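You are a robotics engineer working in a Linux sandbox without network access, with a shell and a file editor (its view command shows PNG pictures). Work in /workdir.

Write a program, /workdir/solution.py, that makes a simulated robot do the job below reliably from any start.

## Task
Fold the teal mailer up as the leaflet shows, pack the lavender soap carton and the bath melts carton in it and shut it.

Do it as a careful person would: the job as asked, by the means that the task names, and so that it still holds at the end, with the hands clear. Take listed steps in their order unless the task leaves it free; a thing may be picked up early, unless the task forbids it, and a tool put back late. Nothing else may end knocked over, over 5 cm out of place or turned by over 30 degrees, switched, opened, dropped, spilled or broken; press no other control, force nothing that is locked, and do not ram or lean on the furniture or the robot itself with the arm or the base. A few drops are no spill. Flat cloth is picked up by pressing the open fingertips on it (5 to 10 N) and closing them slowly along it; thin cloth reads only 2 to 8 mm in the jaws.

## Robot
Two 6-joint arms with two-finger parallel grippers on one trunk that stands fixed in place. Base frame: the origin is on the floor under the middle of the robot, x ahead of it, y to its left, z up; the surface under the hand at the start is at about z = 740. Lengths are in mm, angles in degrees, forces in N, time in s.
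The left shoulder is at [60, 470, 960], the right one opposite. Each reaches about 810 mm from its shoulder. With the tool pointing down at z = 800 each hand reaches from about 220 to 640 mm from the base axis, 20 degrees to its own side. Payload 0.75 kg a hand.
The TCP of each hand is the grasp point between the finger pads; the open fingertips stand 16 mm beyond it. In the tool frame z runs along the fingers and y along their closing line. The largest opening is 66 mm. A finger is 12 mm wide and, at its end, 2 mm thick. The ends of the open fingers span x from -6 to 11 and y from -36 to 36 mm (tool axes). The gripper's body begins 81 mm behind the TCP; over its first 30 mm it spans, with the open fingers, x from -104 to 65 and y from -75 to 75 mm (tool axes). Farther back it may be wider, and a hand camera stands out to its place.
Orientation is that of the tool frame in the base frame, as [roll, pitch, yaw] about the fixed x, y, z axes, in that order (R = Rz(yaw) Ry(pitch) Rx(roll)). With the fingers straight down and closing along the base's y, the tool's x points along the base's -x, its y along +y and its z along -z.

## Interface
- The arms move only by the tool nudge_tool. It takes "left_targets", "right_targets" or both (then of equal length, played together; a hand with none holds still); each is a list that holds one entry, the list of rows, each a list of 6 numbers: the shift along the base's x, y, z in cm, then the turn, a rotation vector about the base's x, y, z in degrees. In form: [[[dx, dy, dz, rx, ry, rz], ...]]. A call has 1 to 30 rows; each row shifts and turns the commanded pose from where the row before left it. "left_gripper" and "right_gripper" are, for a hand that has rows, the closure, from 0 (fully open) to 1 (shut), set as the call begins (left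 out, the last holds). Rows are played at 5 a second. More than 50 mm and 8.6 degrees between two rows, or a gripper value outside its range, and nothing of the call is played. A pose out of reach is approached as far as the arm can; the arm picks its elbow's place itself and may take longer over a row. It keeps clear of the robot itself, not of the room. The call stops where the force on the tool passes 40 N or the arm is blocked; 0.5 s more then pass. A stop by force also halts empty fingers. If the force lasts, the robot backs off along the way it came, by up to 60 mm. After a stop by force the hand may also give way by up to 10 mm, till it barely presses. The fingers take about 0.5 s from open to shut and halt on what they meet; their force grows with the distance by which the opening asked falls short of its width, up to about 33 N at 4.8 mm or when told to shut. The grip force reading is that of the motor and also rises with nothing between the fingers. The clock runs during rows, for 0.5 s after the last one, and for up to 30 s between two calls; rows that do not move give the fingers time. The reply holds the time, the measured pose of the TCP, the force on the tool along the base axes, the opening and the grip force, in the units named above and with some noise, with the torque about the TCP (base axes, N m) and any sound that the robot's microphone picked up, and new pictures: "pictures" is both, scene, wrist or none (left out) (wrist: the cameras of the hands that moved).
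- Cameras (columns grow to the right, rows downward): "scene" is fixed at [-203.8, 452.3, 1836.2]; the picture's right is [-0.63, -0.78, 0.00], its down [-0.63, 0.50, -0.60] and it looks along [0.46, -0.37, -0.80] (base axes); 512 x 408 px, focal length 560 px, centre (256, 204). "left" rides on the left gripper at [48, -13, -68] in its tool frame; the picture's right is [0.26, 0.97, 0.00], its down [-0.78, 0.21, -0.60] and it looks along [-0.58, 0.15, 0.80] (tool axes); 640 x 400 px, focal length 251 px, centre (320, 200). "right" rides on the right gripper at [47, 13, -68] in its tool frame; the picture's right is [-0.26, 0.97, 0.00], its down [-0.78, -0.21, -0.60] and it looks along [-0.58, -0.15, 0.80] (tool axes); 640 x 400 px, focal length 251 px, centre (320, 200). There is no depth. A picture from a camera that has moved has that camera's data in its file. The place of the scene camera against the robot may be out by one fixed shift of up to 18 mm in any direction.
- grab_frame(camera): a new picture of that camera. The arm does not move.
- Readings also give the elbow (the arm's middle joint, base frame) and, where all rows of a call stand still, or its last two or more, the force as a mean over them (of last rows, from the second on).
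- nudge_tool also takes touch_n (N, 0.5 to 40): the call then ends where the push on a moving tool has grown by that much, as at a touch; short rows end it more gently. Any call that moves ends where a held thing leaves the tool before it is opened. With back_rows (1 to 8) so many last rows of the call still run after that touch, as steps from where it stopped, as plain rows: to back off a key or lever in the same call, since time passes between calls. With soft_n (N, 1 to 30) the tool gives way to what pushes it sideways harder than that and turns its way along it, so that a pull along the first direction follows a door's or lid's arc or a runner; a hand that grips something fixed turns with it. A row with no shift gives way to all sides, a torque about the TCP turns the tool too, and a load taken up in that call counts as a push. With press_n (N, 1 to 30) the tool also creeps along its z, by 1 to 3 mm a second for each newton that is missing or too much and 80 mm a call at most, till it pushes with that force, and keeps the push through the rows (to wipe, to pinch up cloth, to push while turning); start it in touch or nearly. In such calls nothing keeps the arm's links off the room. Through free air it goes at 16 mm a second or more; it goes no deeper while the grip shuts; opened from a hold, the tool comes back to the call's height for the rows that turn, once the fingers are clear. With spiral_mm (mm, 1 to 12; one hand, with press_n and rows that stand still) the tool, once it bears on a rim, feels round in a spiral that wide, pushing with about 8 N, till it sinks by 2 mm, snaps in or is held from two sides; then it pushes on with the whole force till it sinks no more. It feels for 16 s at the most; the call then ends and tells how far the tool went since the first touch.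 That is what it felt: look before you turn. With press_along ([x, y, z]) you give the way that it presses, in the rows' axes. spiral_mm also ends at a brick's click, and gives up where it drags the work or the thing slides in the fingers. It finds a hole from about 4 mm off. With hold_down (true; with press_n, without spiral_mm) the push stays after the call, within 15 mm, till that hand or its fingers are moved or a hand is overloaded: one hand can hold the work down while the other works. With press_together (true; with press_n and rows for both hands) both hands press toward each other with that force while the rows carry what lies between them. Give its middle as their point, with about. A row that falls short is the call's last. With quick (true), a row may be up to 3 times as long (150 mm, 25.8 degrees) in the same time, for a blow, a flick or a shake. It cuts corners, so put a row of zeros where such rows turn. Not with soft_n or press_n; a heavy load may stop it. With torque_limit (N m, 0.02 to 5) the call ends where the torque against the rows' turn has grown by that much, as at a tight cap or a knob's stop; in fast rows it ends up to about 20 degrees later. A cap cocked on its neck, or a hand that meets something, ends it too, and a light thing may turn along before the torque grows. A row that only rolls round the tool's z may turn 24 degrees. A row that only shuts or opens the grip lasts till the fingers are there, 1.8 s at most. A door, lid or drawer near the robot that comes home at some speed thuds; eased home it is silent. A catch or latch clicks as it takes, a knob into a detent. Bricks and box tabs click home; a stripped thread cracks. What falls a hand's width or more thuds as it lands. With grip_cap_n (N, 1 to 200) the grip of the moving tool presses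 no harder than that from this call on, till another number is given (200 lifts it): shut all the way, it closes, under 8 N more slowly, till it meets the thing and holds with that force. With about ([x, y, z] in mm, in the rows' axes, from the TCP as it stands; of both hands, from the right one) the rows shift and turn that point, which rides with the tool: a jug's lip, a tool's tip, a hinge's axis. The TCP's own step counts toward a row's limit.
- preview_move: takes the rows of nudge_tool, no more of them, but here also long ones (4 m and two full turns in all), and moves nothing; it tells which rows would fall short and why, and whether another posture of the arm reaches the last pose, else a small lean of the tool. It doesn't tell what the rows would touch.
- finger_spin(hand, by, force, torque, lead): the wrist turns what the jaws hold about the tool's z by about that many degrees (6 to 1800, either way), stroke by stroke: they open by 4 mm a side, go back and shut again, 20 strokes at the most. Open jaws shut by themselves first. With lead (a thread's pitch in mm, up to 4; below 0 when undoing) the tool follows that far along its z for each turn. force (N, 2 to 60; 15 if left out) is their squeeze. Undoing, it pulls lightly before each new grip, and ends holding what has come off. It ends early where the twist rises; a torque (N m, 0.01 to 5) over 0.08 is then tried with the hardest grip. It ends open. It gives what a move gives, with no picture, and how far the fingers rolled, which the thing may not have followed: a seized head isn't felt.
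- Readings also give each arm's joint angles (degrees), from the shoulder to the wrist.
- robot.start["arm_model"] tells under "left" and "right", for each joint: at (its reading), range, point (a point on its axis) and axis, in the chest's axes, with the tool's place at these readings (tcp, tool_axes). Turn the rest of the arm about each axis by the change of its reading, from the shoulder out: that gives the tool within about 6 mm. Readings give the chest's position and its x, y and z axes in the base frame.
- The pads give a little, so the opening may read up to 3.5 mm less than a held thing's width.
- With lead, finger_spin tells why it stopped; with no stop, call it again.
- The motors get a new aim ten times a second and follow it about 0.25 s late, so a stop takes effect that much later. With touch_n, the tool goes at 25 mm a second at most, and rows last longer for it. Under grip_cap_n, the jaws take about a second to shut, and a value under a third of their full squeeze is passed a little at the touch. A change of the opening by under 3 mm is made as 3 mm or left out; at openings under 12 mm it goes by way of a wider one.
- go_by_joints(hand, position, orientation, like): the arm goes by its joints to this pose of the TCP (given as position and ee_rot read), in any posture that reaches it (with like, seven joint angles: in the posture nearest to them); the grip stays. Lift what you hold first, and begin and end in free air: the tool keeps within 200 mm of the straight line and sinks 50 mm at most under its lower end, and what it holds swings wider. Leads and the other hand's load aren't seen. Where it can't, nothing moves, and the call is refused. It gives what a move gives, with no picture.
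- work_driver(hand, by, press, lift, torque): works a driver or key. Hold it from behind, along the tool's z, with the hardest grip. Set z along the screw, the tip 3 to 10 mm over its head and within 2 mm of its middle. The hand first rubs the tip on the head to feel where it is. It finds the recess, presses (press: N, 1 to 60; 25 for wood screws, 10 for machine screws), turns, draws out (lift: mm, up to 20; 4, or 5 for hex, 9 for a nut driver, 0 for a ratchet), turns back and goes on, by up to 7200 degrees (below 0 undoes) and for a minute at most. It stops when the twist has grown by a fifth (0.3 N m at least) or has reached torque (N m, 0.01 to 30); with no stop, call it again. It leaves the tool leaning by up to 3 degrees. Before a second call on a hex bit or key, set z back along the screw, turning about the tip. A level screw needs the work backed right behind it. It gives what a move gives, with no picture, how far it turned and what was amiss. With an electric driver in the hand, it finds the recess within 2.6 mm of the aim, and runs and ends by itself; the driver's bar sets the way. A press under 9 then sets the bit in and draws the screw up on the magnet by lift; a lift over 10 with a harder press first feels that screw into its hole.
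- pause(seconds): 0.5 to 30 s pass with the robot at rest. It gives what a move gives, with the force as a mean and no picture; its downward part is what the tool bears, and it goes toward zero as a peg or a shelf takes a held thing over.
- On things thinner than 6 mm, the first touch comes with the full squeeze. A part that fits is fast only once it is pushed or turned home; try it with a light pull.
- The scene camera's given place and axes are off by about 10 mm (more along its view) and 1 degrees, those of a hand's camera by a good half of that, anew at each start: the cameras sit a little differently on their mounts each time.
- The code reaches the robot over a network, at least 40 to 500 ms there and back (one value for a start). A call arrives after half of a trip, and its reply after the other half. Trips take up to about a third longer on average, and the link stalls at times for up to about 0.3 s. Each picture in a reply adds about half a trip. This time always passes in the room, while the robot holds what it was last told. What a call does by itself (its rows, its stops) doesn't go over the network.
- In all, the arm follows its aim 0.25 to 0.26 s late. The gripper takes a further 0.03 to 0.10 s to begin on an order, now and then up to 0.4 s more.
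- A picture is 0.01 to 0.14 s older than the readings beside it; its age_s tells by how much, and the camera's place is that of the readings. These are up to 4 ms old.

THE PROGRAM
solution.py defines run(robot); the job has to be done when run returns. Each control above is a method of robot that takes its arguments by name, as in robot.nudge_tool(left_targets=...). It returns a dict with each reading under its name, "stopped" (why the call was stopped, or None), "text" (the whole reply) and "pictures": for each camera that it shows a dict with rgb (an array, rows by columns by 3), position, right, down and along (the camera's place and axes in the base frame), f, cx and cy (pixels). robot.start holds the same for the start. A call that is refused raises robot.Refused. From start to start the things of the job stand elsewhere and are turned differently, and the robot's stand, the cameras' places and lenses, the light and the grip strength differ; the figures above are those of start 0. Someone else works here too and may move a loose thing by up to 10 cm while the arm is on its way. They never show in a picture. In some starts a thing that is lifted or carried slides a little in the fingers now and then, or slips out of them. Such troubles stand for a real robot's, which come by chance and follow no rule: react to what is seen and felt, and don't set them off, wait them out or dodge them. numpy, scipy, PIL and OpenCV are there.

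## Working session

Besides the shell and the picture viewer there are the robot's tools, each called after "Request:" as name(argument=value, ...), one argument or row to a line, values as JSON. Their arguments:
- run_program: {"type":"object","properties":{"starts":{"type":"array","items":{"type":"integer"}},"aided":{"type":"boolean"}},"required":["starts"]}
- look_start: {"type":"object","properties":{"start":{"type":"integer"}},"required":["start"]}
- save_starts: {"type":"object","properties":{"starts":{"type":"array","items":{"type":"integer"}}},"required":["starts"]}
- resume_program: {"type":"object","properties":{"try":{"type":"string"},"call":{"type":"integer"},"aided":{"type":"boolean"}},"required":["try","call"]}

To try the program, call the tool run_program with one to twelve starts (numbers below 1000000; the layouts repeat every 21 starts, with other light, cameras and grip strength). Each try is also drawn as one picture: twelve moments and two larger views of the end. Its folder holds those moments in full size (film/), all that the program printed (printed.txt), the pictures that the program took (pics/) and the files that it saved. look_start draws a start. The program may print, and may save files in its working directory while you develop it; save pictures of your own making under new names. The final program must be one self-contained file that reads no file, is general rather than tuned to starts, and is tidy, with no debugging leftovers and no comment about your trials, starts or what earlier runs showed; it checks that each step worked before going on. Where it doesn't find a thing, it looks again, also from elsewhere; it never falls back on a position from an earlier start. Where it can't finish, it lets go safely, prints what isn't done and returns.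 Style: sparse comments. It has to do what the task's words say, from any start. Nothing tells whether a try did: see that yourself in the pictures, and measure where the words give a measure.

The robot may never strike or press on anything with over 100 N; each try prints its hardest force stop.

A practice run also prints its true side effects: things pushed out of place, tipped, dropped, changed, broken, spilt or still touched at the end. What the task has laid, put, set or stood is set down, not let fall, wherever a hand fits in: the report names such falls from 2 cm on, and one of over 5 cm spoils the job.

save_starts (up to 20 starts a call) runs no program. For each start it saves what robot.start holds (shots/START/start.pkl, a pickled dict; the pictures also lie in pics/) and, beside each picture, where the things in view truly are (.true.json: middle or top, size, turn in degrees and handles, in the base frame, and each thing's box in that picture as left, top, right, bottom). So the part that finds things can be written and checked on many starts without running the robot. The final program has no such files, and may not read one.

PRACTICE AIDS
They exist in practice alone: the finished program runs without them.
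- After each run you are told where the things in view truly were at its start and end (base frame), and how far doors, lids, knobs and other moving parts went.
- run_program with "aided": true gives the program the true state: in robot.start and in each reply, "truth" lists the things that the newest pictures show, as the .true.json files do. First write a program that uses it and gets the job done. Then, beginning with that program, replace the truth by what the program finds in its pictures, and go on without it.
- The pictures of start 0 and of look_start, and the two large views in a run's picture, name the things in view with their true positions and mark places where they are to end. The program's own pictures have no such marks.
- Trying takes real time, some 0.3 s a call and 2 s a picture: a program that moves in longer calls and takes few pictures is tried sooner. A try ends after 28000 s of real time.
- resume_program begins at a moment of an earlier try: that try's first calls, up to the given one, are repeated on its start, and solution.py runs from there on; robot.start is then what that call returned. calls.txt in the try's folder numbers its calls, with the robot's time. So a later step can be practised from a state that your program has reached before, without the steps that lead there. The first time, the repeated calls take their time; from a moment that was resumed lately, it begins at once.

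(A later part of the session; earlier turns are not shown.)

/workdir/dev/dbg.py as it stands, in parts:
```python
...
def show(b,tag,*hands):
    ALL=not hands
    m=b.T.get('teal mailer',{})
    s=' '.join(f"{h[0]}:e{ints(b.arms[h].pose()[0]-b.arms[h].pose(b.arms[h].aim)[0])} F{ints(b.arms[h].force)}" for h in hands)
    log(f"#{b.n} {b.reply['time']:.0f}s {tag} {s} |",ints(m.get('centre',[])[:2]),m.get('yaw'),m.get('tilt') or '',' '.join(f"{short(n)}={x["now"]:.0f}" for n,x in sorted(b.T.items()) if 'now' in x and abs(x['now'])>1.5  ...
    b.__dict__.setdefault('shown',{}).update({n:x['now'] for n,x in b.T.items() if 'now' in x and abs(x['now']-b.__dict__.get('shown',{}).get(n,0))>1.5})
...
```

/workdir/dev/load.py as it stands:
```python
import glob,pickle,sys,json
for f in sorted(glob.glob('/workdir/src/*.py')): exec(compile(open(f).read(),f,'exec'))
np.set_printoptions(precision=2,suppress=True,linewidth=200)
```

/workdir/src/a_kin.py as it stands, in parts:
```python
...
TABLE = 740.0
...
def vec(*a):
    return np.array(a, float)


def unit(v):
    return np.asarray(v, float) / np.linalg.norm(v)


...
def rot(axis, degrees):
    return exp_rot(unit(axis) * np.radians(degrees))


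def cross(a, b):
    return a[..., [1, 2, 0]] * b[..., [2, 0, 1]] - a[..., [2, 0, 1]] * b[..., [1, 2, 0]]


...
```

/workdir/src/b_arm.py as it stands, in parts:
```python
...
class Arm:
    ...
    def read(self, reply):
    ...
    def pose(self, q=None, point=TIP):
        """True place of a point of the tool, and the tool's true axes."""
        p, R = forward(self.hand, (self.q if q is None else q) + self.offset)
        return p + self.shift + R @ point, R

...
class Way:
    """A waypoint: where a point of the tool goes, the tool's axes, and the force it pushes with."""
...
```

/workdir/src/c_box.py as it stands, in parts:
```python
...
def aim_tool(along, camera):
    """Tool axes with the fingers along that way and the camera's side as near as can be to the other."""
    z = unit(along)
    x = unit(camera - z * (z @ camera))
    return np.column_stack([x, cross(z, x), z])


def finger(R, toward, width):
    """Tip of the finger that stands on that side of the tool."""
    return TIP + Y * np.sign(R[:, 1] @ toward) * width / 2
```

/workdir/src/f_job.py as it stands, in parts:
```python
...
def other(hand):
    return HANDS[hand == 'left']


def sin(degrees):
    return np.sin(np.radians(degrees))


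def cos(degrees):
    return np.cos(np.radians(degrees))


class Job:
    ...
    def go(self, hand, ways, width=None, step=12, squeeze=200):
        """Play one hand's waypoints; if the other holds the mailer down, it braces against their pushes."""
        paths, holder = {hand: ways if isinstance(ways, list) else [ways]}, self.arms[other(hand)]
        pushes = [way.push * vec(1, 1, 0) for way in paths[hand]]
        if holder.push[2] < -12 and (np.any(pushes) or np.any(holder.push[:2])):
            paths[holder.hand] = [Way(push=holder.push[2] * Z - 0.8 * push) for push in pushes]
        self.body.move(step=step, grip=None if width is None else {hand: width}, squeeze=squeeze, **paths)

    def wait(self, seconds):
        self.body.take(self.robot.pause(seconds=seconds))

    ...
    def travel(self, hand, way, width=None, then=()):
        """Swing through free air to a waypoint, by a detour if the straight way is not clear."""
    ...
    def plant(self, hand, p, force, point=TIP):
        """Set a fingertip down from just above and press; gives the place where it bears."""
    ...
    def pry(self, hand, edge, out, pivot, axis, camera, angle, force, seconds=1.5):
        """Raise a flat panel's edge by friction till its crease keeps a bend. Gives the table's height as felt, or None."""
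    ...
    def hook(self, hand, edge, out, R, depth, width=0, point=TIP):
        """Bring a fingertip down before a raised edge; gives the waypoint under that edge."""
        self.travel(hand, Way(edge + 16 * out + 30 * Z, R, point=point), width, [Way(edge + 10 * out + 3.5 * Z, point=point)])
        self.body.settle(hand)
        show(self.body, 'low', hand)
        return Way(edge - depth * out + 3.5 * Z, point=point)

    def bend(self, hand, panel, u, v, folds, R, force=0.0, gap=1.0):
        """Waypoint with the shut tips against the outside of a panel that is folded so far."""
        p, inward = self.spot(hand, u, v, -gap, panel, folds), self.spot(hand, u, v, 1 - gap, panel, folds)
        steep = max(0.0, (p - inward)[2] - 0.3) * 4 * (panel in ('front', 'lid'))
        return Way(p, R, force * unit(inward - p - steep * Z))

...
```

```bash
cd /workdir && cat src/f_job.py
```

```text
# ---------------------------------------------------------------- the job

NEAR, FAR, WORK = Mailer(315, -25, -115), Mailer(448, -35, -80), Mailer(405, 0, -90)
DECK = vec(185, 845)


def other(hand):
    return HANDS[hand == 'left']


def sin(degrees):
    return np.sin(np.radians(degrees))


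def cos(degrees):
    return np.cos(np.radians(degrees))


class Job:
    def __init__(self, robot):
        self.robot, self.body = robot, Body(robot)
        self.arms = self.body.arms
        self.box = None

    def tool(self, hand, tilt, bearing, camera):
        """Tool axes: leaning by tilt toward the hand's own side (bearing 0), the lid (90) or the robot (-90)."""
        out = -SIDE[hand] * self.box.U
        back = sin(tilt) * (cos(bearing) * out + sin(bearing) * self.box.V) + cos(tilt) * Z
        return aim_tool(-back, cos(camera) * out + sin(camera) * self.box.V)

    def spot(self, hand, u, v, w=0.0, panel='base', folds=()):
        """A point of the mailer, with u counted toward that hand's side."""
        name = panel if panel in PANELS else f'{hand} {panel}'
        folds = {n if n in PANELS else f'{hand} {n}': a for n, a in dict(folds).items()}
        return self.box.folded(folds).at(-SIDE[hand] * u, v, w, name)

    def go(self, hand, ways, width=None, step=12, squeeze=200):
        """Play one hand's waypoints; if the other holds the mailer down, it braces against their pushes."""
        paths, holder = {hand: ways if isinstance(ways, list) else [ways]}, self.arms[other(hand)]
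        pushes = [way.push * vec(1, 1, 0) for way in paths[hand]]
        if holder.push[2] < -12 and (np.any(pushes) or np.any(holder.push[:2])):
            paths[holder.hand] = [Way(push=holder.push[2] * Z - 0.8 * push) for push in pushes]
        self.body.move(step=step, grip=None if width is None else {hand: width}, squeeze=squeeze, **paths)

    def wait(self, seconds):
        self.body.take(self.robot.pause(seconds=seconds))

    def room(self, hand, postures):
        """How clear the hand is of the mailer, the other hand, the table and the deck in each posture."""
        balls = [self.arms[hand].balls(q) for q in postures]
        centres, radii = np.vstack([c for c, _ in balls]), np.concatenate([r for _, r in balls])
        theirs, their_radii = self.arms[other(hand)].balls(self.arms[other(hand)].q)
        free = np.min([centres[:, 2] - TABLE, (np.linalg.norm(centres[:, None] - theirs, axis=2) - their_radii).min(1),
                       np.linalg.norm(np.maximum(centres[:, [0, 2]] - DECK, 0), axis=1), self.box.distance(centres)], axis=0)
        return (free - radii).reshape(len(postures), -1).min(1)

    def travel(self, hand, way, width=None, then=()):
        """Swing through free air to a waypoint, by a detour if the straight way is not clear."""
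        arm, best = self.arms[hand], None
        ends = arm.aim, arm.posture(way)
        enough = min(20, *(self.room(hand, ends) - 3))
        for back, out, up in ((0, 0, 0), (0, 0, 50), (0, 70, 30), (30, 70, 90), (30, 150, 60), (80, 150, 140)):
            shift = vec(-back, out * SIDE[hand], up)
            stops = [arm.solve(arm.pose(q)[0] + shift, arm.pose(q)[1], q)[0] for q in ends if up] + [ends[1]]
            room = self.room(hand, np.vstack([np.linspace(a, b, 14) for a, b in zip([ends[0]] + stops, stops)])).min()
            if best is None or room > best[0]:
                best = room, stops
            if room >= enough:
                break
        if best[0] < enough:
            log('   tight travel', hand, round(best[0]), round(enough))
        self.body.move(step=45, turn=12, grip=None if width is None else {hand: width},
                       **{hand: [Way(q=q, point=way.point) for q in best[1]] + list(then)})

    def withdraw(self, hand, distance=60, out=0, width=None):
        """Take the hand back along its fingers and up, then out to its side."""
        arm = self.arms[hand]
        p, R = arm.pose(arm.aim)
        back = p + 8 * Z - distance * R[:, 2]
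        self.go(hand, [Way(p + 8 * Z), Way(back), Way(back - out * SIDE[hand] * self.box.U)], width, 25)

    def plant(self, hand, p, force, point=TIP):
        """Set a fingertip down from just above and press; gives the place where it bears."""
        arm = self.arms[hand]
        self.go(hand, Way(p + 7 * Z, point=point), step=8)
        self.body.settle(hand, within=1.5)
        for depth in (0, 2, 4, 6, 8, 11):
            self.go(hand, [Way(p - depth * Z, point=point), Way(push=-min(force, 6) * Z, point=point)], step=4)
            at = arm.pose(point=point)[0]
            if arm.force[2] > 3.5 and at[2] > p[2] - depth - 0.3:
                break
        else:
            raise Failed(f'the {hand} hand found nothing to press on')
        arm.aim = arm.solve(at, arm.pose(arm.aim)[1], arm.aim, point)[0]
        if force > 6:
            self.go(hand, Way(push=-force * Z, point=point))
        return at

    def hold(self, hand, u, v, tilt, bearing, camera, force=25, width=0):
        """Press the mailer to the table with the fingertips."""
        R = self.tool(hand, tilt, bearing, camera)
        p = self.spot(hand, u, v, CARD)
        self.travel(hand, Way(p + 20 * Z - 85 * R[:, 2], R), width, [Way(p + 20 * Z)])
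        self.plant(hand, p + 2.5 * sin(tilt) * Z, force)

    def drag(self, goal, grips, tools):
        """Slide the mailer to a new place under a fingertip of each hand."""
        start, force = self.box, 9
        for h in HANDS:
            p, R = start.at(*grips[h], CARD), tools[h]
            self.travel(h, Way(p + 20 * Z - 85 * R[:, 2], R), 0, [Way(p + 20 * Z)])
        first = {h: self.plant(h, start.at(*grips[h], CARD + 2.5), force) for h in HANDS}
        paths = {h: [] for h in HANDS}
        for t in np.linspace(0, 1, 5)[1:]:
            box = Mailer(start.x + (goal.x - start.x) * t, start.y + (goal.y - start.y) * t, start.yaw + wrap(goal.yaw - start.yaw) * t)
            turn = box.R @ start.R.T
            for h, path in paths.items():
                p = box.at(0, 0) + turn @ (first[h] - start.at(0, 0))
                path.append(Way(p, tools[h], force * (0.6 * unit(p - (path[-1].p if path else first[h]) + 1e-6) - Z)))
        self.body.move(step=14, **paths)
        show(self.body, 'dragged', *HANDS)
        self.body.move(**{h: Way(push=-3 * Z) for h in HANDS})
        ends = {h: self.arms[h].pose() for h in HANDS}
        self.body.move(step=25, **{h: [Way(p + 8 * Z), Way(p + 20 * Z - 85 * R[:, 2])] for h, (p, R) in ends.items()})

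    def shift(self, goal):
        """Drag the mailer, with its back wall up, by its side flaps."""
        tools = {h: aim_tool(-Z - 0.25 * SIDE[h] * Y + 0.05 * self.box.V, SIDE[h] * (Y - self.box.U)) for h in HANDS}
        self.drag(goal, {h: (-SIDE[h] * 180, -8) for h in HANDS}, tools)

    def slide(self, hand, shift):
        """Take the mailer along under the fingertip that holds it."""
        arm = self.arms[hand]
        self.go(hand, Way(push=-9 * Z))
        self.go(hand, [Way(push=5 * unit(shift) - 9 * Z), Way(arm.pose(arm.aim)[0] + shift, push=5 * unit(shift) - 9 * Z), Way(push=-3 * Z)], step=16)

    def pry(self, hand, edge, out, pivot, axis, camera, angle, force, seconds=1.5):
        """Raise a flat panel's edge by friction till its crease keeps a bend. Gives the table's height as felt, or None."""
        arm, holder, width = self.arms[hand], self.arms[other(hand)], 24
        R = aim_tool(-cos(13) * Z - sin(13) * out, camera)
        point, along = finger(R, out, width), np.cross(Z, out)
        push = force * (along * np.clip(unit(holder.pose()[0] - edge) @ along, -0.15, 0.15) - out)
        self.travel(hand, Way(edge + 5 * out + 45 * Z, R, point=point), width)
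        at = self.plant(hand, edge + 5 * out, 5, point)
        floor = Z * (at - edge)[2]
        self.go(hand, [Way(edge + floor - out, push=push - 5 * Z, point=point), Way(push=push - 1.5 * Z, point=point)])
        met = arm.pose(point=point)[0]
        edge, pivot = edge + out * ((met - edge) @ out), pivot * vec(1, 1, 0) + TABLE * Z
        ways = [Way(floor + pivot + rot(axis, a) @ (edge - pivot), rot(axis, 0.85 * a) @ R, rot(axis, 0.7 * a) @ push, point)
                for a in np.linspace(0, angle, 6)[1:]]
        self.go(hand, ways, step=7)
        self.wait(seconds)
        away = rot(axis, angle) @ out
        slip = (ways[-1].p - arm.pose(point=point)[0]) @ away
        show(self.body, f'pried {slip:.1f} floor {floor[2]:.1f}', hand)
        clear = Way(edge + 14 * out + Z * (ways[-1].p - edge + 5)[2], R, point=point)
        self.go(hand, [Way(ways[-1].p + 3 * away, point=point), clear], step=16)
        return floor

    def hook(self, hand, edge, out, R, depth, width=0, point=TIP):
        """Bring a fingertip down before a raised edge; gives the waypoint under that edge."""
        self.travel(hand, Way(edge + 16 * out + 30 * Z, R, point=point), width, [Way(edge + 10 * out + 3.5 * Z, point=point)])
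        self.body.settle(hand)
        show(self.body, 'low', hand)
        return Way(edge - depth * out + 3.5 * Z, point=point)

    def bend(self, hand, panel, u, v, folds, R, force=0.0, gap=1.0):
        """Waypoint with the shut tips against the outside of a panel that is folded so far."""
        p, inward = self.spot(hand, u, v, -gap, panel, folds), self.spot(hand, u, v, 1 - gap, panel, folds)
        steep = max(0.0, (p - inward)[2] - 0.3) * 4 * (panel in ('front', 'lid'))
        return Way(p, R, force * unit(inward - p - steep * Z))

    def crease(self, hand, way, seconds):
        """Push on till the tips have come to the waypoint, and give the crease time to set."""
        arm, force = self.arms[hand], np.linalg.norm(way.push)
        inward = way.push / force
        for _ in range(5):
            short = (way.p - arm.pose()[0]) @ inward
            log('      short', round(short, 1), round(force, 1))
            if short < 1.5:
                break
            force += min(0.3 * short, 1.5)
            self.go(hand, Way(push=force * inward))
        self.wait(seconds)
        show(self.body, f'crease {force:.1f} short {(way.p - arm.pose()[0]) @ inward:.1f}', hand)

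    def raise_back(self, hand):
        self.hold(other(hand), 10, -30, 42, 0, 90)
        self.locate()
        box, side = self.box, -SIDE[hand] * self.box.U
        out = cos(20) * box.V + sin(20) * side
        floor = self.pry(hand, self.spot(hand, 102, 215.6), out, box.at(0, 56.3), box.U, side - sin(20) * out, 33, 6.5)
        floor = cheat(self, floor, {'back': 6})

        R = self.tool(hand, 59, 0, -90)
        point = finger(R, -Z, 66)
        ways = [self.hook(hand, self.spot(hand, 77, 255) + floor, side, R, 15, 66, point)]
        for angle in (20, 40, 65, 90, 65, 42):
            R = aim_tool(self.tool(hand, 68, angle / 6, 0)[:, 2], rot(box.U, 0.75 * angle) @ -box.V)
            ways.append(Way(self.spot(hand, 58, 250, -3, 'lid', {'back': angle, 'lid': 7}), R, point=point))
        self.go(hand, ways[:5], step=16)
        self.wait(2)
        show(self.body, '90', hand)
        self.go(hand, ways[5:] + [Way(ways[-1].p + 45 * side + 15 * Z, point=point)], step=22)
        show(self.body, 'rel', hand)
        self.slide(other(hand), 60 * X)
        self.withdraw(other(hand))

    def crease_back(self, hand):
        def way(angle, u, v, gap, tilt, bearing=0, force=1.5):
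            return self.bend(hand, 'lid', u, v, {'back': angle, 'lid': max(v - 120, 0) / 16}, self.tool(hand, tilt, bearing, bearing - 90), force, gap)
        self.hold(other(hand), 150, 10, 43, 8, 90)
        self.locate()
        rest = self.box.folds['back']
        self.go(hand, [way(rest - 8, 125, 250, 10, 70, 0, 0), way(rest - 8, 60, 250, 10, 70, 0, 0)], 0, step=22)
        ways = [way(60, 55, 250, 8, 70), way(78, 55, 245, 6, 68, 15), way(93, 50, 195, 2, 60, 45), way(104, 40, 140, 2, 52, 52, 2),
                way(116, 30, 108, 2, 44, 45, 4), way(135, 25, 105, 2, 33, 35, 5.5), way(146, 25, 104, 2, 24, 30, 8)]
        self.go(hand, ways, step=16)
        self.crease(hand, ways[-1], 6)
        self.go(hand, [Way(w.p, w.R) for w in ways[-2:2:-1]] + [way(74, 50, 150, 3, 56, 55, 0), way(66, 190, 165, 3, 45, 30, 0)], step=22)
        self.withdraw(other(hand))

    def raise_front(self, hand):
        self.hold(other(hand), 27, -4, 27, -18, 90, 28)
        self.lean(other(hand), 5)
        self.locate()
        box, side = self.box, -SIDE[hand] * self.box.U
        floor = self.pry(hand, self.spot(hand, 70, -119), -box.V, box.at(0, -56.3), -box.U, -side, 40, 9.5, 3)
        floor = cheat(self, floor, {'front': 10})
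        self.go(hand, Way(self.spot(hand, 80, -135, 60), self.tool(hand, 0, 0, 180)), step=20)
        self.locate()
        R = self.tool(hand, 42, -90, 0)
        point = finger(R, -Z, 66)
        ways = [self.hook(hand, self.spot(hand, 62, -118) + floor, -self.box.V, R, 11, 66, point)]
        ways[0].push = 1.5 * self.box.V
        for angle, v, gap, force in ((35, -105, 7, 3), (55, -101, 3, 3.5), (75, -100, 1, 4.5), (98, -100, 1, 5)):
            ways.append(self.bend(hand, 'front', 62, v, {'front': angle}, R, force, gap))
            ways[-1].point = point
        for w in ways:
            self.go(hand, w, step=9)
            show(self.body, 'carry', hand)
        self.wait(2)
        self.go(hand, [Way(w.p, point=point) for w in ways[-2:1:-1]] + [Way(self.spot(hand, 70, -112, 30), point=point),
                                                                        Way(self.spot(hand, 90, -118, 90), point=point)], step=18)
        self.lean(other(hand), -5)
        self.withdraw(other(hand), 70)

    def crease_front(self, hand):
        def way(angle, tilt, force=0.0, gap=4.0):
            return self.bend(hand, 'front', -28, -100, {'front': angle}, self.tool(hand, tilt, -90, -90), force, gap)
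        self.hold(other(hand), 72, 20, 48, 0, 90, 28)
        self.locate()
        first = way(self.box.folds['front'], 36, 0, 22)
        self.travel(hand, Way(first.p + 55 * Z, first.R), 0, [first])
        ways = [way(70, 36, 3, 8), way(88, 36, 4), way(105, 36, 5), way(122, 37, 6), way(135, 38, 6.5), way(146, 38, 8)]
        for w in ways:
            self.go(hand, w, step=9)
            show(self.body, 'carry', hand)
        self.crease(hand, ways[-1], 6)
        self.go(hand, [Way(w.p, w.R) for w in ways[-2::-1]] + [Way(self.spot(hand, -20, -85, 95)), Way(self.spot(hand, 130, -85, 110))], step=16)
        self.withdraw(other(hand), 90)

    def right_wall(self, hand, wall):
        """Nudge the front or back wall upright again."""
        if wall == 'back':
            R = self.tool(hand, 60, 12, -80)
            ways = [self.bend(hand, 'wing', u, 185, {wall: angle, 'lid': 3, 'wing': 5}, R, force, 4) for u, angle, force in ((175, 66, 0), (112, 66, 0), (112, 94, 1))]
        else:
            R = self.tool(hand, 56, -22, -22)
            ways = [self.bend(hand, wall, u, -100, {wall: angle}, R, force, 4) for u, angle, force in ((150, 62, 0), (78, 62, 0), (78, 94, 2))]
        self.travel(hand, ways[0], 0, ways[1:2])
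        self.go(hand, [ways[2], ways[2]], step=14)
        show(self.body, 'nudge', hand)
        self.go(hand, [ways[1], ways[0]], step=18)

    def hold_floor(self, hand):
        self.hold(hand, 40, 0, 15, -12, 90, 24)

    def lean(self, hand, degrees):
        """Rock the holding hand toward the lid, whose wings then stand back from the ears."""
        arm = self.arms[hand]
        self.go(hand, Way(R=rot(self.box.U, -degrees) @ arm.pose(arm.aim)[1], push=arm.push))

    def fold_ear(self, hand, wall):
        s, ear = (1 if wall == 'back' else -1), wall + ' ear'
        first, last = (10, -20) if s > 0 else (-10, 5)

        def way(angle, force=0.0, gap=2.0, u=131):
            bearing = first + (last - first) * min(angle / 110, 1)
            R = self.tool(hand, 50 - angle / 35, bearing, 90 if s > 0 else bearing)
            return self.bend(hand, ear, u, 86 * s, {ear: angle}, R, force, gap)
        self.travel(hand, way(0, 0, 18, 175), 0, [way(0, 0, 18)])
        ways = [way(0, 0, 8), way(30, 1.5, 5), way(60, 1.5), way(90, 2), way(115, 2), way(138, 2)]
        self.go(hand, ways)
        self.crease(hand, ways[-1], 6)
        self.go(hand, [way(115), way(90), way(65), Way(self.spot(hand, 175, 15 * s, 75))], step=18)

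    def wall_tool(self, hand, tilt, lean=18):
        return rot(self.box.U, lean) @ self.tool(hand, tilt, 0, -90)

    def raise_side(self, hand):
        box, side = self.box, -SIDE[hand] * self.box.U
        floor = self.pry(hand, self.spot(hand, 225, -8), side, self.spot(hand, 156, 0), np.cross(side, Z), box.V, 44, 7.5)
        floor = cheat(self, floor, {hand + ' top': 15})
        R = self.wall_tool(hand, 60, 0)
        point = finger(R, -Z, 66)
        ways = [self.hook(hand, self.spot(hand, 223, -10) + floor, side, R, 38, 66, point)]
        for angle in (8, 25, 45, 65, 86):
            p = self.spot(hand, 178, -10, -1, 'inner', {'outer': angle, 'top': 20, 'inner': 3})
            ways.append(Way(p + floor, self.wall_tool(hand, 62 - angle / 4, angle / 5), point=point))
        for w in ways:
            self.go(hand, w, step=14)
            show(self.body, 'up', hand)
        self.wait(1)
        self.go(hand, [ways[-2], ways[-3], Way(ways[-3].p + 12 * side - 10 * Z, point=point),
                       Way(ways[-3].p + 75 * side + 50 * Z, point=point), Way(ways[-3].p + 115 * side + 25 * Z, point=point)], step=25)
        show(self.body, 'let go', hand)

    def roll_wall(self, hand):
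        side = -SIDE[hand] * self.box.U

        def way(outer, turn, width, tilt, force=0.0, gap=0.5):
            R = self.wall_tool(hand, tilt)
            top = min(0.7 * turn, 90)
            w = self.bend(hand, 'inner', 199, -13, {'outer': outer, 'top': top, 'inner': turn - top}, R, force, gap)
            w.point = finger(R, -side, width)
            return w
        ways = [way(40, 12, 58, 46, 0, 25), way(45, 15, 58, 46, 0, 5), way(68, 22, 58, 46, 1.5), way(90, 24, 58, 46, 2), way(90, 42, 58, 46, 3),
                way(90, 60, 58, 41, 3.5), way(90, 78, 58, 34, 3.5)]
        for w in ways:
            self.go(hand, w, 58, step=14)
            show(self.body, 'over', hand)
        snap(self.body, 'up', hand, az=180, el=5)
        for turn, width, tilt, force in ((95, 52, 25, 3.5), (112, 45, 15, 3), (132, 36, 11, 2), (155, 23, 9, 1), (180, 9, 7, 0)):
            w = way(90, turn, width, tilt, force)
            self.go(hand, w, width, step=8)
            show(self.body, f'roll {turn} w{self.arms[hand].width}', hand)
            if turn in (95, 155):
                snap(self.body, str(turn), hand, az=180, el=5)
        self.go(hand, Way(point=w.point), 0)
        self.wait(1)
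        show(self.body, f'pinched w{self.arms[hand].width}', hand)
        self.go(hand, Way(), 30)
        show(self.body, 'open', hand)
        snap(self.body, 'open', hand, 'scene', az=180)

    def grasp_tools(self, hand, carton):
        """Tool axes that reach the carton across its short side, the most upright first."""
        x, y, yaw, size = carton
        home = unit(vec(60 - x, 470 * SIDE[hand] - y, 0))
        long = rot(Z, yaw)[:, 1]
        for lean in (0, 10, 20, 30):
            back = unit(Z + np.tan(np.radians(lean)) * (long * (home @ long) + 0.4 * (home - long * (home @ long))))
            for camera in sorted((long, -long), key=lambda c: -c @ home):
                yield aim_tool(-back, camera)

    def carry_carton(self, hand, carton, goal, yaws, clear):
        """Take the carton and set it down at the goal, turned to one of these yaws."""
        arm, (x, y, yaw, size) = self.arms[hand], carton
        p = vec(x, y, TABLE + 6)
        for R, turn in ((R, rot(Z, to - yaw)) for R in self.grasp_tools(hand, carton) for to in yaws):
            try:
                q = [arm.posture(Way(at + z * Z, axes)) for at, axes in ((p, R), (goal, turn @ R)) for z in (0, clear)]
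            except Failed:
                continue
            if max(np.abs(j[5]) for j in q) < 160 and max(j[1] for j in q) < 66:
                break
        else:
            raise Failed('a carton is out of reach')
        self.travel(hand, Way(p + 80 * Z, R), 66, [Way(p + 30 * Z)])
        self.body.settle(hand)
        self.go(hand, Way(p), step=10)
        self.body.move(grip={hand: 0}, squeeze=9, **{hand: Way()})
        self.wait(0.7)
        show(self.body, f'gripped {arm.width}', hand)
        self.go(hand, [Way(p + 15 * Z), Way(p + clear * Z)], step=20)
        self.body.move(step=30, turn=10, **{hand: [Way(q=q[3]), Way(goal + 20 * Z)]})
        self.body.settle(hand)
        self.go(hand, Way(goal + 5 * Z), step=6)
        self.body.move(grip={hand: size[0] + 9}, **{hand: Way()})
        self.go(hand, [Way(goal + 25 * Z), Way(goal + clear * Z)], step=20)
```

```bash
cd /workdir && cat dev/dbg.py dev/e28.py dev/e30.py dev/mk.sh dev/mk2.sh dev/last.sh
```

```text
import pickle, traceback
np.set_printoptions(precision=1,suppress=True,linewidth=200)
LOG=[]
def log(*a):
    open('log.txt','a').write(' '.join(str(x) for x in a)+'\n')
_take=Body.take
KNOWN=('time','left_','right_','chest','left joints','right joints')
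def take(self,reply):
    _take(self,reply)
    self.n=getattr(self,'n',-1)+1
    self.T={x['name'].replace('teal mailer ',''):x for x in reply.get('truth',[])}
    extra=[l for l in reply['text'].split('\n') if not l.startswith(KNOWN)]
    if extra and "grown" not in reply["text"]: log('   !',self.n,' / '.join(extra)[:260])
    return reply
Body.take=take
_move=Body.move
def move(self,*a,**k):
    _move(self,*a,**k)
    LOG.append({h:dict(q=r.q,aim=r.aim,told=r.told,push=r.push,slack=r.slack,bias=r.bias,F=r.force,T=self.reply[h+'_torque'],moved=h in k) for h,r in self.arms.items()})
Body.move=move
def short(n): return ''.join(w[0] for w in n.split()).upper()
def show(b,tag,*hands):
    ALL=not hands
    m=b.T.get('teal mailer',{})
    s=' '.join(f"{h[0]}:e{ints(b.arms[h].pose()[0]-b.arms[h].pose(b.arms[h].aim)[0])} F{ints(b.arms[h].force)}" for h in hands)
    log(f"#{b.n} {b.reply['time']:.0f}s {tag} {s} |",ints(m.get('centre',[])[:2]),m.get('yaw'),m.get('tilt') or '',' '.join(f"{short(n)}={x["now"]:.0f}" for n,x in sorted(b.T.items()) if 'now' in x and abs(x['now'])>1.5 and (ALL or abs(x['now']-b.__dict__.setdefault('shown',{}).get(n,0))>1.5)),b.robot.contacts() if type(b.robot).__name__=='Mock' else '')
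    b.__dict__.setdefault('shown',{}).update({n:x['now'] for n,x in b.T.items() if 'now' in x and abs(x['now']-b.__dict__.get('shown',{}).get(n,0))>1.5})
def tool(hand,tilt,az,roll):
    """fingers lean by tilt toward the azimuth az (deg, mirrored for left); roll 0: camera side faces back to the shoulder"""
    s=SIDE[hand]
    return rot(Z,-s*az)@rot(Y,-tilt)@rot(Z,s*roll)@np.diag([-1.,1,-1])
def run(robot):
    try: main(robot)
    except Exception as e:
        log('EXC',repr(e),*[f'{f.name}:{f.lineno}' for f in traceback.extract_tb(e.__traceback__)][1:])
        if type(robot).__name__=='Mock': robot.draw('fail',az=270); robot.draw('fail',az=180)
    pickle.dump(LOG,open('moves.pkl','wb'))
CAL15={'left':([-0.3,-0.1,0.1,1.4,-1.2,-0.2],[-2.8,1.5,-0.7]),'right':([0.9,-0.1,0,-2.9,-0.7,2.1],[-2.9,2.7,-0.3])}
def peek(b,*cams):
    for c in cams: r=b.robot.grab_frame(camera=c); b.n+=1; b.T.update({x['name'].replace('teal mailer ',''):x for x in r.get('truth',[])})
def truth_frame(b):
    m=b.T['teal mailer']; c=vec(m['centre'][0],m['centre'][1],TABLE); R=rot(Z,m['yaw'])
    return (lambda u,v,w=0:c+R@vec(u,v,w)),R
import base64
def checkpoint(b,name,**v):
    pickle.dump(dict(t=b.reply['time'],n=b.n,arms={h:a.__dict__ for h,a in b.arms.items()},v=v),open(name+'.ck','wb')); log('CHECKPOINT',name,b.n,b.reply['time'])
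def restore(robot):
    d=pickle.loads(base64.b64decode(STATE)); b=Body(robot); b.n=d['n']
    for h in HANDS: b.arms[h].__dict__.update(d['arms'][h])
    return b,d['v']
def touch(b,h,p,point=TIP,f=4):
    a=b.arms[h]
    b.move(**{h:Way(p+12*Z,point=point)},step=8); b.settle(h,within=1)
    b.move(**{h:Way(p+5*Z,point=point)},step=3)
    f0=a.force[2]; z=a.pose(point=point)[0][2]; out=[]
    for k in np.arange(3.5,-12,-1.5):
        b.move(**{h:Way(p+k*Z,point=point)})
        z1=a.pose(point=point)[0][2]; out.append(f'{k:.0f}:{z1-p[2]:.1f}/{a.force[2]-f0:.0f}')
        if a.force[2]-f0>f and z-z1<.75: break
        z=z1
    log('touch',h,*out,a.pose(point=point)[0]-p)
    return a.pose(point=point)[0]
NAMES={'front':'front wall','back':'back wall','lid':'lid','tuck':'tuck flap'}
for h in HANDS: NAMES.update({f'{h} outer':f'{h} outer wall',f'{h} top':f'{h} wall top',f'{h} inner':f'{h} inner wall',f'{h} front ear':f'{h} front ear',f'{h} back ear':f'{h} back ear',f'{h} wing':f'{h} lid wing'})
def truth_box(b):
    m=b.T['teal mailer']
    return Mailer(m['centre'][0],m['centre'][1],m['yaw'],{k:b.T[n]['now'] for k,n in NAMES.items() if n in b.T})

def ints(v): return ','.join(str(int(round(x))) for x in v)
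def snap(b,tag='',*cams,**k):
    if type(b.robot).__name__=='Mock': b.robot.draw(tag,**k)
    else: peek(b,*cams)
def begin(robot):
    b=Body(robot)
    for h in HANDS:
        a=b.arms[h]; a.offset,a.shift=map(np.array,CAL15[h])
        b.sync(h,a.solve(vec(340,250*SIDE[h],900),tool(h,10,60,0),vec(40,10,100,0,60,0))[0])
    peek(b,'scene'); return b
def wait(b,t): b.take(b.robot.pause(seconds=t))
def job(robot):
    j=Job(robot); b=j.body
    if 'STATE' in globals():
        d=pickle.loads(base64.b64decode(STATE)); b.n=d['n']
        for h in HANDS: b.arms[h].__dict__.update(d['arms'][h])
    else:
        for h in HANDS:
            a=b.arms[h]; a.offset,a.shift=map(np.array,CAL15[h])
            b.sync(h,a.solve(vec(300,330*SIDE[h],900),tool(h,10,60,0),vec(40,10,100,0,60,0))[0])
    peek(b,'scene'); j.box=truth_box(b); return j,b
def locate(self,*a,**k):
    peek(self.body,'scene'); old=self.box.folds if self.box else {}
    new=truth_box(self.body); self.box=Mailer(new.x,new.y,new.yaw,{**old,**{k:new.folds[k] for k,n in NAMES.items() if n in self.body.T}})
Job.locate=locate

def cheat(j,floor,folds):
    if type(j.robot).__name__=='Mock': j.robot.set_folds(folds)
    return floor

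CARTONS={'left':'lavender soap carton','right':'bath melts carton'}
def truth_carton(b,h):
    c=b.T[CARTONS[h]]; return c['centre'][0],c['centre'][1],c['yaw'],(52,76,19) if h=='left' else (46,70,18)
def steps(j,b):
    h='right'; o='left'
    def back(): j.raise_back(h); j.locate(); j.crease_back(h)
    def p2(): j.shift(FAR)
    def front(): j.raise_front(h)
    def front2(): j.crease_front(h)
    def p3(): j.shift(WORK)
    def ears():
        for x in ('left','right'):
            j.hold_floor(other(x)); j.lean(other(x),16); j.locate(); show(b,'leant')
            for wall in ('back','front'):
                j.fold_ear(x,wall); j.locate()
            j.lean(other(x),-16)
            if x=='left': j.withdraw(other(x),80,130)
    def nudge():
        for wall in ('front','back'): j.right_wall(h,wall)
    def side(): j.raise_side(h)
    def rolled(): j.roll_wall(h)
    return [back,p2,front,front2,p3,ears,nudge,side,rolled]
def main(robot):
    j,b=job(robot); S=steps(j,b); names=[f.__name__ for f in S]
    for f in S[names.index(FIRST):names.index(LAST)+1]:
        f(); j.locate(); show(b,f.__name__); snap(b,f.__name__); checkpoint(b,f.__name__)
def pry2(self,hand,edge,out,pivot,axis,camera,angles,force,down=5,tilt=13,follow=.85,pre=1.5):
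    arm, holder, width = self.arms[hand], self.arms[other(hand)], 24
    R = aim_tool(-cos(tilt) * Z - sin(tilt) * out, camera)
    point, along = finger(R, out, width), np.cross(Z, out)
    push = force * (along * np.clip(unit(holder.pose()[0] - edge) @ along, -0.15, 0.15) - out)
    self.travel(hand, Way(edge + 5 * out + 25 * Z, R, point=point), width)
    at = self.plant(hand, edge + 5 * out, 5, point)
    floor = Z * (at - edge)[2]
    def sh(t): log('  ',t,(arm.pose(point=point)[0]-edge)@np.array([out,along,Z]).T,'F',arm.force@np.array([out,along,Z]).T,'FW',self.body.T.get('front wall',{}).get('now'),self.body.T.get('teal mailer',{}).get('centre'))
    sh('plant')
    self.go(hand, [Way(edge + floor - out, push=push - down * Z, point=point)]); sh('met')
    self.go(hand, Way(push=push - pre * Z, point=point)); sh('pre')
    met = arm.pose(point=point)[0]
    edge, pivot = edge + out * ((met - edge) @ out), pivot * vec(1, 1, 0) + TABLE * Z
    for a in angles:
        self.go(hand, Way(floor + pivot + rot(axis, a) @ (edge - pivot), rot(axis, follow * a) @ R, rot(axis, 0.7 * a) @ push, point), step=7)
        peek(self.body,'scene'); sh(a)
    self.go(hand, Way(edge+12*out+22*Z, R, point=point), step=16)
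def main(robot):
    j,b=job(robot); hand='right'; self=j
    self.hold(other(hand), 27, -4, 27, -18, 90, 28); self.lean('left',5); self.locate(); checkpoint(b,'held')
    for u,k in ((70,{}),(60,dict(down=9,pre=5)),(78,dict(tilt=22)),(65,dict(down=3,pre=0))):
        log(u,k); self.locate(); box, side = self.box, -SIDE[hand] * self.box.U
        pry2(self,hand, self.spot(hand, u, -119), -box.V, box.at(0, -56.3), -box.U, -side, (4,9), 9.5, **k)
cd /workdir; cat src/*.py dev/dbg.py "$1" > solution.py
[ -n "$2" ] && python3 -c "
import base64,pickle,sys
d=open('$2','rb').read(); open('solution.py','a').write('\nSTATE=%r\n'%base64.b64encode(d))"
python3 -c "import ast;ast.parse(open('solution.py').read())"
# usage: mk2.sh file first last [ck]
cd /workdir; sh dev/mk.sh $1 $4; echo "FIRST,LAST='$2','$3'" >> solution.py
cd /workdir; d=$(ls -d runs/* | tail -1); echo $d; cat $d/log.txt | tail -${1:-60}
```

View /workdir/start0/pics/000_scene.png

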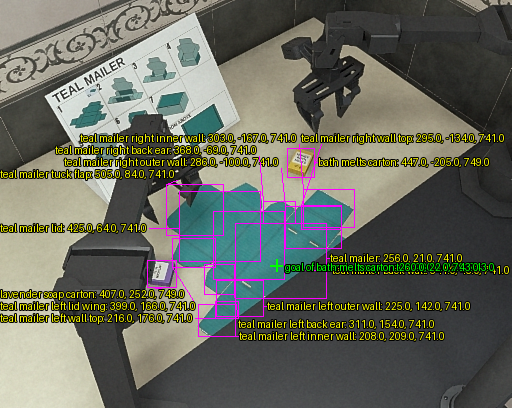

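```bash
cd /workdir && ls runs | tail -5 && ls runs/039_start15 runs/038_start15 && cat runs/039_start15/log.txt && cat runs/038_start15/log.txt | tail -40; cat dev/flatfit.py; wc -l dev/mock.py
```

```text
035_start15
036_start15
037_start15
038_start15
039_start15
runs/038_start15:
back.ck
calls.txt
film
film.png
front.ck
log.txt
moves.pkl
p2.ck
pics
printed.txt
solution.py

runs/039_start15:
calls.txt
film
film.png
held.ck
log.txt
moves.pkl
pics
printed.txt
solution.py
   ! 0 taken
CHECKPOINT held 117 224.9
70 {}
   plant [ 3.2 -2.5  0.8] F [0.1 1.1 3.8] FW 0.0 [437.0, -38.0, 741.0]
   met [-0.6 -3.3  1.3] F [11.5  3.5  5.6] FW -0.0 [437.0, -38.0, 741.0]
   pre [-1.  -3.6  1.5] F [10.9  2.6  0.2] FW 0.0 [437.0, -38.0, 741.0]
   4 [ 0.5 -3.1  4.6] F [12.3  3.1  0.4] FW 3.2 [437.0, -38.0, 741.0]
   9 [ 0.  -3.3  9. ] F [11.2  3.  -0.2] FW 7.0 [437.0, -38.0, 741.0]
60 {'down': 9, 'pre': 5}
   plant [ 3.8 -1.4  0.7] F [-0.2  0.2 11.3] FW 0.1 [437.0, -38.0, 741.0]
   met [ 1.9 -1.6  1. ] F [13.9  5.9 14.1] FW 0.1 [437.0, -38.0, 741.0]
   pre [-1.1 -1.7  1.1] F [10.9  3.5  4.6] FW 0.1 [437.0, -38.0, 741.0]
   4 [-0.2 -2.1  4.7] F [11.7  3.3 -0.2] FW 3.2 [437.0, -38.0, 741.0]
   9 [-0.  -2.2  7.9] F [10.4  3.   0.5] FW 6.6 [437.0, -38.0, 741.0]
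78 {'tilt': 22}
EXC Failed('the right arm cannot reach [ 322. -129.  753.] (4, [ 58.  29. 113. -34.  30. 171.])') main:884 pry2:867 plant:461 go:419 move:777 move:246 plan:239
   ! 0 taken
#60 116s pried 1.2 floor 2.0 r:e-1,-2,-3 F8,-2,1 | 304,-20 -108.0  BW=23 L=14 RLW=6 
#63 124s low r:e0,0,0 F-3,-2,1 | 304,-20 -108.0  BW=5 L=-2 
#65 132s 90 r:e3,-2,-3 F3,1,-1 | 304,-20 -108.0  BW=88 L=9 
#66 135s rel r:e0,1,-2 F2,1,-2 | 304,-20 -108.0  BW=41 
      short 4.4 8.0
      short 3.5 9.3
      short 2.8 10.4
      short 1.4 11.2
#84 170s crease 11.2 short -0.3 r:e4,-4,-1 F2,-4,11 | 363,-22 -112.0  BW=146 LBE=-21 RBE=-21 
#87 178s back  | 362,-21 -111.0  BW=84 LBE=-8 RBE=-8 
CHECKPOINT back 87 177.8
#103 208s dragged l:e-5,-4,0 F0,5,8 r:e4,-3,0 F-6,-2,7 | 435,-39 -85.0  BW=79 
#106 211s p2  | 436,-37 -85.0  BW=79 LBE=-8 RBE=-8 
CHECKPOINT p2 106 210.6
#122 243s pried 14.3 floor 0.9 r:e18,-5,-2 F-3,-2,1 | 438,-39 -84.0   
#129 257s low r:e0,1,0 F0,0,-3 | 438,-40 -84.0   
#130 258s carry r:e4,-1,1 F-2,-1,1 | 438,-40 -84.0   
#131 259s carry r:e5,0,5 F0,0,-3 | 438,-40 -84.0   
#132 261s carry r:e7,-1,5 F0,0,-3 | 438,-40 -84.0   
#133 262s carry r:e9,-3,6 F-1,0,-1 | 438,-40 -84.0   
#134 263s carry r:e10,-5,4 F-2,-2,1 | 438,-40 -84.0   
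#139 272s front  | 437,-39 -84.0  BW=79 LBE=-8 
CHECKPOINT front 139 272.2
   ! 150 stops so far: 1, the hardest at 41 N / stopped in row 14 (right hand): the force on the tool passed its limit at 41 N (the readings are from after the stop); the commanded pose is now the measured one
EXC Failed('stopped in row 14 (right hand): the force on the tool passed its limit at 41 N (the readings are from after the stop); the commanded pose is now the measured one') main:883 front2:866 crease_front:630 travel:448 move:777 move:275
import sys,pickle,cv2; sys.path.insert(0,'/workdir/dev')
from kin import *
from scipy.ndimage import map_coordinates
np.set_printoptions(precision=1,suppress=True,linewidth=200)
HALF=np.array([(0,-109),(7.5,-112),(11,-119),(91,-119),(91,-117.5),(118,-115.2),(142,-101.8),(142,-62.5),(139,-59.5),(91,-59.5),(91,-57.3),(157,-57.3),(157,-53.2),(225,-50),(225,50),(157,53.2),(157,57.3),(91,57.3),(91,59.5),(139,59.5),(142,62.5),(142,101.8),(118,115.2),(91,117.5),(91,120),(82,120),(82,122.5),(91,124.2),(100,128),(108,133.5),(116,141),(128,156),(136,170),(136,203),(82,223),(82,229.5),(77,229.5),(76.5,265),(75,273),(71,279),(65,283.3),(57,285),(0,285)],float)
def outline(H=None):
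    H=HALF if H is None else H
    return np.vstack([H,(H*[-1,1])[-2:0:-1]])
def samples(poly,step=4,skip=()):
    P=[];N=[];I=[]
    for i,(a,b) in enumerate(zip(poly,np.roll(poly,-1,0))):
        L=np.linalg.norm(b-a); n=int(L/step)
        if L<7: continue
        for k in range(n):
            t=(k+.5)/n; P.append(a+(b-a)*t); N.append(np.array([b[1]-a[1],a[0]-b[0]])/L); I.append((i,t))
    return np.array(P),np.array(N),np.array(I)
def teal(rgb):
    f=cv2.GaussianBlur(rgb.astype('f4'),(0,0),0.7); return (np.minimum(f[...,1],f[...,2]+8)-f[...,0])/(f[...,1]+15),f
def proj(c,T,P):
    d=(P-T[0])@T[1]; return d[:,:2]/d[:,2:]*c['f']+[c['cx']-.5,c['cy']-.5],d[:,2]
def camT(c): return np.array(c['position'],float),Rot.from_matrix(np.array([c['right'],c['down'],c['along']]).T).as_matrix()
def fit(c,T,cen,yaw,H=None,ranges=(40,25,16,10,6,4,3,3),prior=1):
    P2,N2,I=samples(outline(H)); R=Rot.from_euler('z',yaw,degrees=True).as_matrix()
    gap=(abs(abs(P2[:,1])-57.5)<3)&(abs(P2[:,0])<146)
    P2,N2,I=P2[~gap],N2[~gap],I[~gap]
    P=np.c_[P2,P2[:,0]*0]@R.T+[cen[0],cen[1],742.8]; N=np.c_[N2,N2[:,0]*0]@R.T
    t,f=teal(c['rgb']); lum=f.sum(2)/3; hi=np.percentile(t[t>.15],60); T0=T
    for rg in ranges:
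        Q=P.copy(); Q[np.sum((T[0]-P)*N,1)>0,2]-=2.8
        x,z=proj(c,T,Q); tg=proj(c,T,Q+np.cross([0,0,1],N))[0]-x; tg/=np.linalg.norm(tg,axis=1)[:,None]; n=np.c_[tg[:,1],-tg[:,0]]
        n*=np.sign(np.sum(n*(proj(c,T,Q+N)[0]-x),1))[:,None]
        s=np.arange(-rg-4,rg+4.01,.5); X=x[:,None]+n[:,None]*s[None,:,None]
        pr=map_coordinates(t,[X[...,1],X[...,0]],order=1,cval=np.nan); lu=map_coordinates(lum,[X[...,1],X[...,0]],order=1,cval=np.nan); rd=map_coordinates(f[...,0],[X[...,1],X[...,0]],order=1,cval=np.nan)
        k=np.arange(8,len(s)-8)
        ok=(pr[:,k-8]>hi*.5)&(pr[:,k+6]<hi*.3)&(lu[:,k+8]>lu[:,k-8]*1.0)
        g=np.nan_to_num(rd[:,k+1]-rd[:,k-1])*ok/(1+(s[k]/rg)**2); j=g.argmax(1); good=(g.max(1)>5)&(z>10)
        a=np.arange(len(j)); jj=np.clip(j,1,len(k)-2); den=g[a,jj-1]-2*g[a,jj]+g[a,jj+1]; off=s[k][j]+np.clip(np.where(den<0,.25*(g[a,jj-1]-g[a,jj+1])/np.minimum(den,-1e-6),0),-.3,.3)
        tgt=x+n*off[:,None]
        for it in range(4):
            def res(d): return np.sum((proj(c,(T[0]+d[:3],Rot.from_rotvec(d[3:]/200).as_matrix()@T[1]),Q[good])[0]-tgt[good])*n[good],1)
            r=res(np.zeros(6)); J=np.array([(res(np.eye(6)[i]*.01)-r)/.01 for i in range(6)]).T
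            w=1/(1+(r/max(.7,rg/5))**2); d0=np.r_[T[0]-T0[0],200*Rot.from_matrix(T[1]@T0[1].T).as_rotvec()]; lam=prior*(rg/15)**2*.3
            Hh=J.T@(J*w[:,None]); d=-np.linalg.solve(Hh+lam*np.eye(6),J.T@(w*r)+lam*d0); T=(T[0]+d[:3],Rot.from_rotvec(d[3:]/200).as_matrix()@T[1])
    mm=np.sum((proj(c,T,Q+N)[0]-proj(c,T,Q)[0])*n,1)
    return T,dict(r=r,good=good,I=I[good],mm=mm[good],x=x,H=Hh,w=w,J=J)
def rect(c,T,cen,yaw,sc=2.5):
    u,v=np.meshgrid(np.arange(-260,260,1/sc),np.arange(310,-150,-1/sc))
    a=np.radians(yaw); P=np.stack([cen[0]+u*np.cos(a)-v*np.sin(a),cen[1]+u*np.sin(a)+v*np.cos(a),u*0+742.8],-1)
    x,z=proj(c,T,P.reshape(-1,3)); x=x.reshape(*u.shape,2).astype('f4'); x[z.reshape(u.shape)<0]=-9
    return cv2.remap(c['rgb'],x[...,0],x[...,1],cv2.INTER_CUBIC),z.reshape(u.shape)
if __name__=='__main__':
    out=[]
    for st,cen,yaw in((3,(303,68),-90),(15,(348,19),-96.4)):
        for h,r,cmd,ok in pickle.load(open(f'runs/006_start{st}/data.pkl','rb')):
            c=r['pictures'][h]; T0=camT(c); T,inf=fit(c,T0,cen,yaw)
            out.append((st,h,r,T,inf,cen,yaw))
            if 0: print(st,h,q6(r,h),T[0]-T0[0],np.degrees(Rot.from_matrix(T[1]@T0[1].T).as_rotvec()),inf['good'].sum(),round(np.median(abs(inf['r'])),2))
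    pickle.dump(out,open('tmp/fits.pkl','wb'))
143 dev/mock.py
```

```bash
cd /workdir && python3 - <<'E'
s=open('src/f_job.py').read()
a=s.index("    def pry(self"); b=s.index("    def hook(self")
new='''    def pry(self, hand, edge, out, pivot, axis, camera, angle, force, seconds=1.5):
        """Raise a flat panel's edge by friction till its crease keeps a bend. Gives the table's height as felt."""
        arm, holder, width = self.arms[hand], self.arms[other(hand)], 24
        R = aim_tool(-cos(13) * Z - sin(13) * out, camera)
        point, along = finger(R, out, width), np.cross(Z, out)
        push = force * (along * np.clip(unit(holder.pose()[0] - edge) @ along, -0.15, 0.15) - out)
        self.travel(hand, Way(edge + 5 * out + 45 * Z, R, point=point), width)
        at = self.plant(hand, edge + 5 * out, 5, point)
        floor = Z * (at - edge)[2]
        self.go(hand, Way(edge + floor - out, push=push - 9 * Z, point=point))
        self.go(hand, Way(push=push - 5 * Z, point=point))
        met = arm.pose(point=point)[0]
        edge, pivot = edge + out * ((met - edge) @ out), pivot * vec(1, 1, 0) + TABLE * Z
        for a in np.linspace(0, angle, 5)[1:]:
            way = Way(floor + pivot + rot(axis, a) @ (edge - pivot), rot(axis, 0.85 * a) @ R, rot(axis, 0.7 * a) @ push, point)
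            self.go(hand, way, step=7)
            away = rot(axis, a) @ out
            slip = (way.p - arm.pose(point=point)[0]) @ away
            show(self.body, f'pried {a:.0f} slip {slip:.1f} floor {floor[2]:.1f}', hand)
            if slip > 6:
                break
        else:
            self.wait(seconds)
        clear = Way(edge + 14 * out + Z * (way.p - edge + 5)[2], R, point=point)
        self.go(hand, [Way(way.p + 3 * away, point=point), clear], step=16)
        return floor

'''
open('src/f_job.py','w').write(s[:a]+new+s[b:])
E
sh dev/mk2.sh dev/e28.py front front2 runs/038_start15/p2.ck
```

```text
(no output)
```

Request:
resume_program(
  try="038_start15",
  call=106,
  aided=true,
)

```text
start 15: the program ran to its end; ended at 294 s after 46 calls; force stops 1, the hardest at 42 N; side effects: gift box is still touched; gift box front is still touched; picture: runs/040_start15/film.png
truly, at the start (base frame, mm): teal mailer middle [348.0, 19.0, 741.0], turned -96.0 degrees; lavender soap carton middle [535.0, 204.0, 749.0], turned 55.0 degrees; teal mailer inside top [352.0, 19.0, 743.0], turned -96.0 degrees; bath melts carton middle [442.0, -269.0, 749.0], turned -25.0 degrees; teal mailer right inner wall middle [327.0, -174.0, 741.0], turned to 0.0 degrees (shut 90.0, open 0.0); teal mailer right wall top middle [330.0, -140.0, 741.0], turned to 0.0 degrees (shut 90.0, open 0.0); teal mailer right outer wall middle [334.0, -105.0, 741.0], turned to -0.0 degrees (shut 90.0, open 0.0); teal mailer right front ear middle [249.0, -86.0, 741.0], turned to -0.0 degrees (shut 90.0, open 0.0); teal mailer right back ear middle [422.0, -105.0, 741.0], turned to 0.0 degrees (shut 90.0, open 0.0); teal mailer front wall middle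 [261.0, 29.0, 741.0], turned to 0.0 degrees (shut 90.0, open 0.0); teal mailer right lid wing middle [510.0, -105.0, 741.0], turned to 0.0 degrees (shut 90.0, open 0.0); teal mailer back wall middle [436.0, 9.0, 741.0], turned to -0.0 degrees (shut 90.0, open 0.0); teal mailer lid middle [521.0, 0.0, 741.0], turned to -0.0 degrees (shut 90.0, open 0.0); teal mailer left front ear middle [275.0, 143.0, 741.0], turned to -0.0 degrees (shut 90.0, open 0.0); teal mailer left outer wall middle [362.0, 143.0, 741.0], turned to -0.0 degrees (shut 90.0, open 0.0)
truly, at the end (base frame, mm): teal mailer middle [436.0, -35.0, 742.0], turned -85.0 degrees; lavender soap carton middle [304.0, 429.0, 749.0], turned 90.0 degrees; teal mailer inside top [440.0, -34.0, 743.0], turned -85.0 degrees; bath melts carton middle [299.0, -430.0, 749.0], turned -90.0 degrees; teal mailer front wall middle [349.0, -42.0, 742.0], turned to -0.3 degrees (shut 90.0, open 0.0); teal mailer left outer wall middle [426.0, 90.0, 742.0], turned to 0.0 degrees (shut 90.0, open 0.0); teal mailer left back ear middle [492.0, 85.0, 770.0], turned to -8.1 degrees (shut 90.0, open 0.0); teal mailer left wall top middle [423.0, 124.0, 742.0], turned to -0.0 degrees (shut 90.0, open 0.0); teal mailer left front ear middle [340.0, 72.0, 742.0], turned to 1.2 degrees (shut 90.0, open 0.0); teal mailer back wall middle [499.0, -29.0, 773.0], turned to 78.9 degrees (shut 90.0, open 0.0); teal mailer left inner wall middle [420.0, 159.0, 742.0], turned to 0.0 degrees (shut 90.0, open 0.0); teal mailer left lid wing middle [506.0, 77.0, 858.0], turned to -0.0 degrees (shut 90.0, open 0.0); teal mailer lid middle [515.0, -28.0, 857.0], turned to 0.3 degrees (shut 90.0, open 0.0); teal mailer right front ear middle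 [360.0, -157.0, 742.0], turned to 0.2 degrees (shut 90.0, open 0.0); teal mailer right outer wall middle [447.0, -159.0, 742.0], turned to 0.0 degrees (shut 90.0, open 0.0); teal mailer right back ear middle [512.0, -143.0, 770.0], turned to -8.1 degrees (shut 90.0, open 0.0)
truly, parts that move: teal mailer right inner wall turns from 90 (shut) to 0 (open) degrees: 0 at the start, 0 to 0 on the way, 0 at the end; teal mailer right wall top turns from 90 (shut) to 0 (open) degrees: 0 at the start, 0 to 0 on the way, -0 at the end; teal mailer right outer wall turns from 90 (shut) to 0 (open) degrees: -0 at the start, -0 to -0 on the way, 0 at the end; teal mailer right front ear turns from 90 (shut) to 0 (open) degrees: -0 at the start, -0 to 0.2 on the way, 0.2 at the end; teal mailer right back ear turns from 90 (shut) to 0 (open) degrees: 0 at the start, -8.1 to 0 on the way, -8.1 at the end; teal mailer front wall turns from 90 (shut) to 0 (open) degrees: 0 at the start, -0.3 to 8.3 on the way, -0.3 at the end; teal mailer right lid wing turns from 90 (shut) to 0 (open) degrees: 0 at the start, 0 to 0.6 on the way, 0.6 at the end; teal mailer back wall turns from 90 (shut) to 0 (open) degrees: -0 at the start, -0 to 79 on the way, 78.9 at the end
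```

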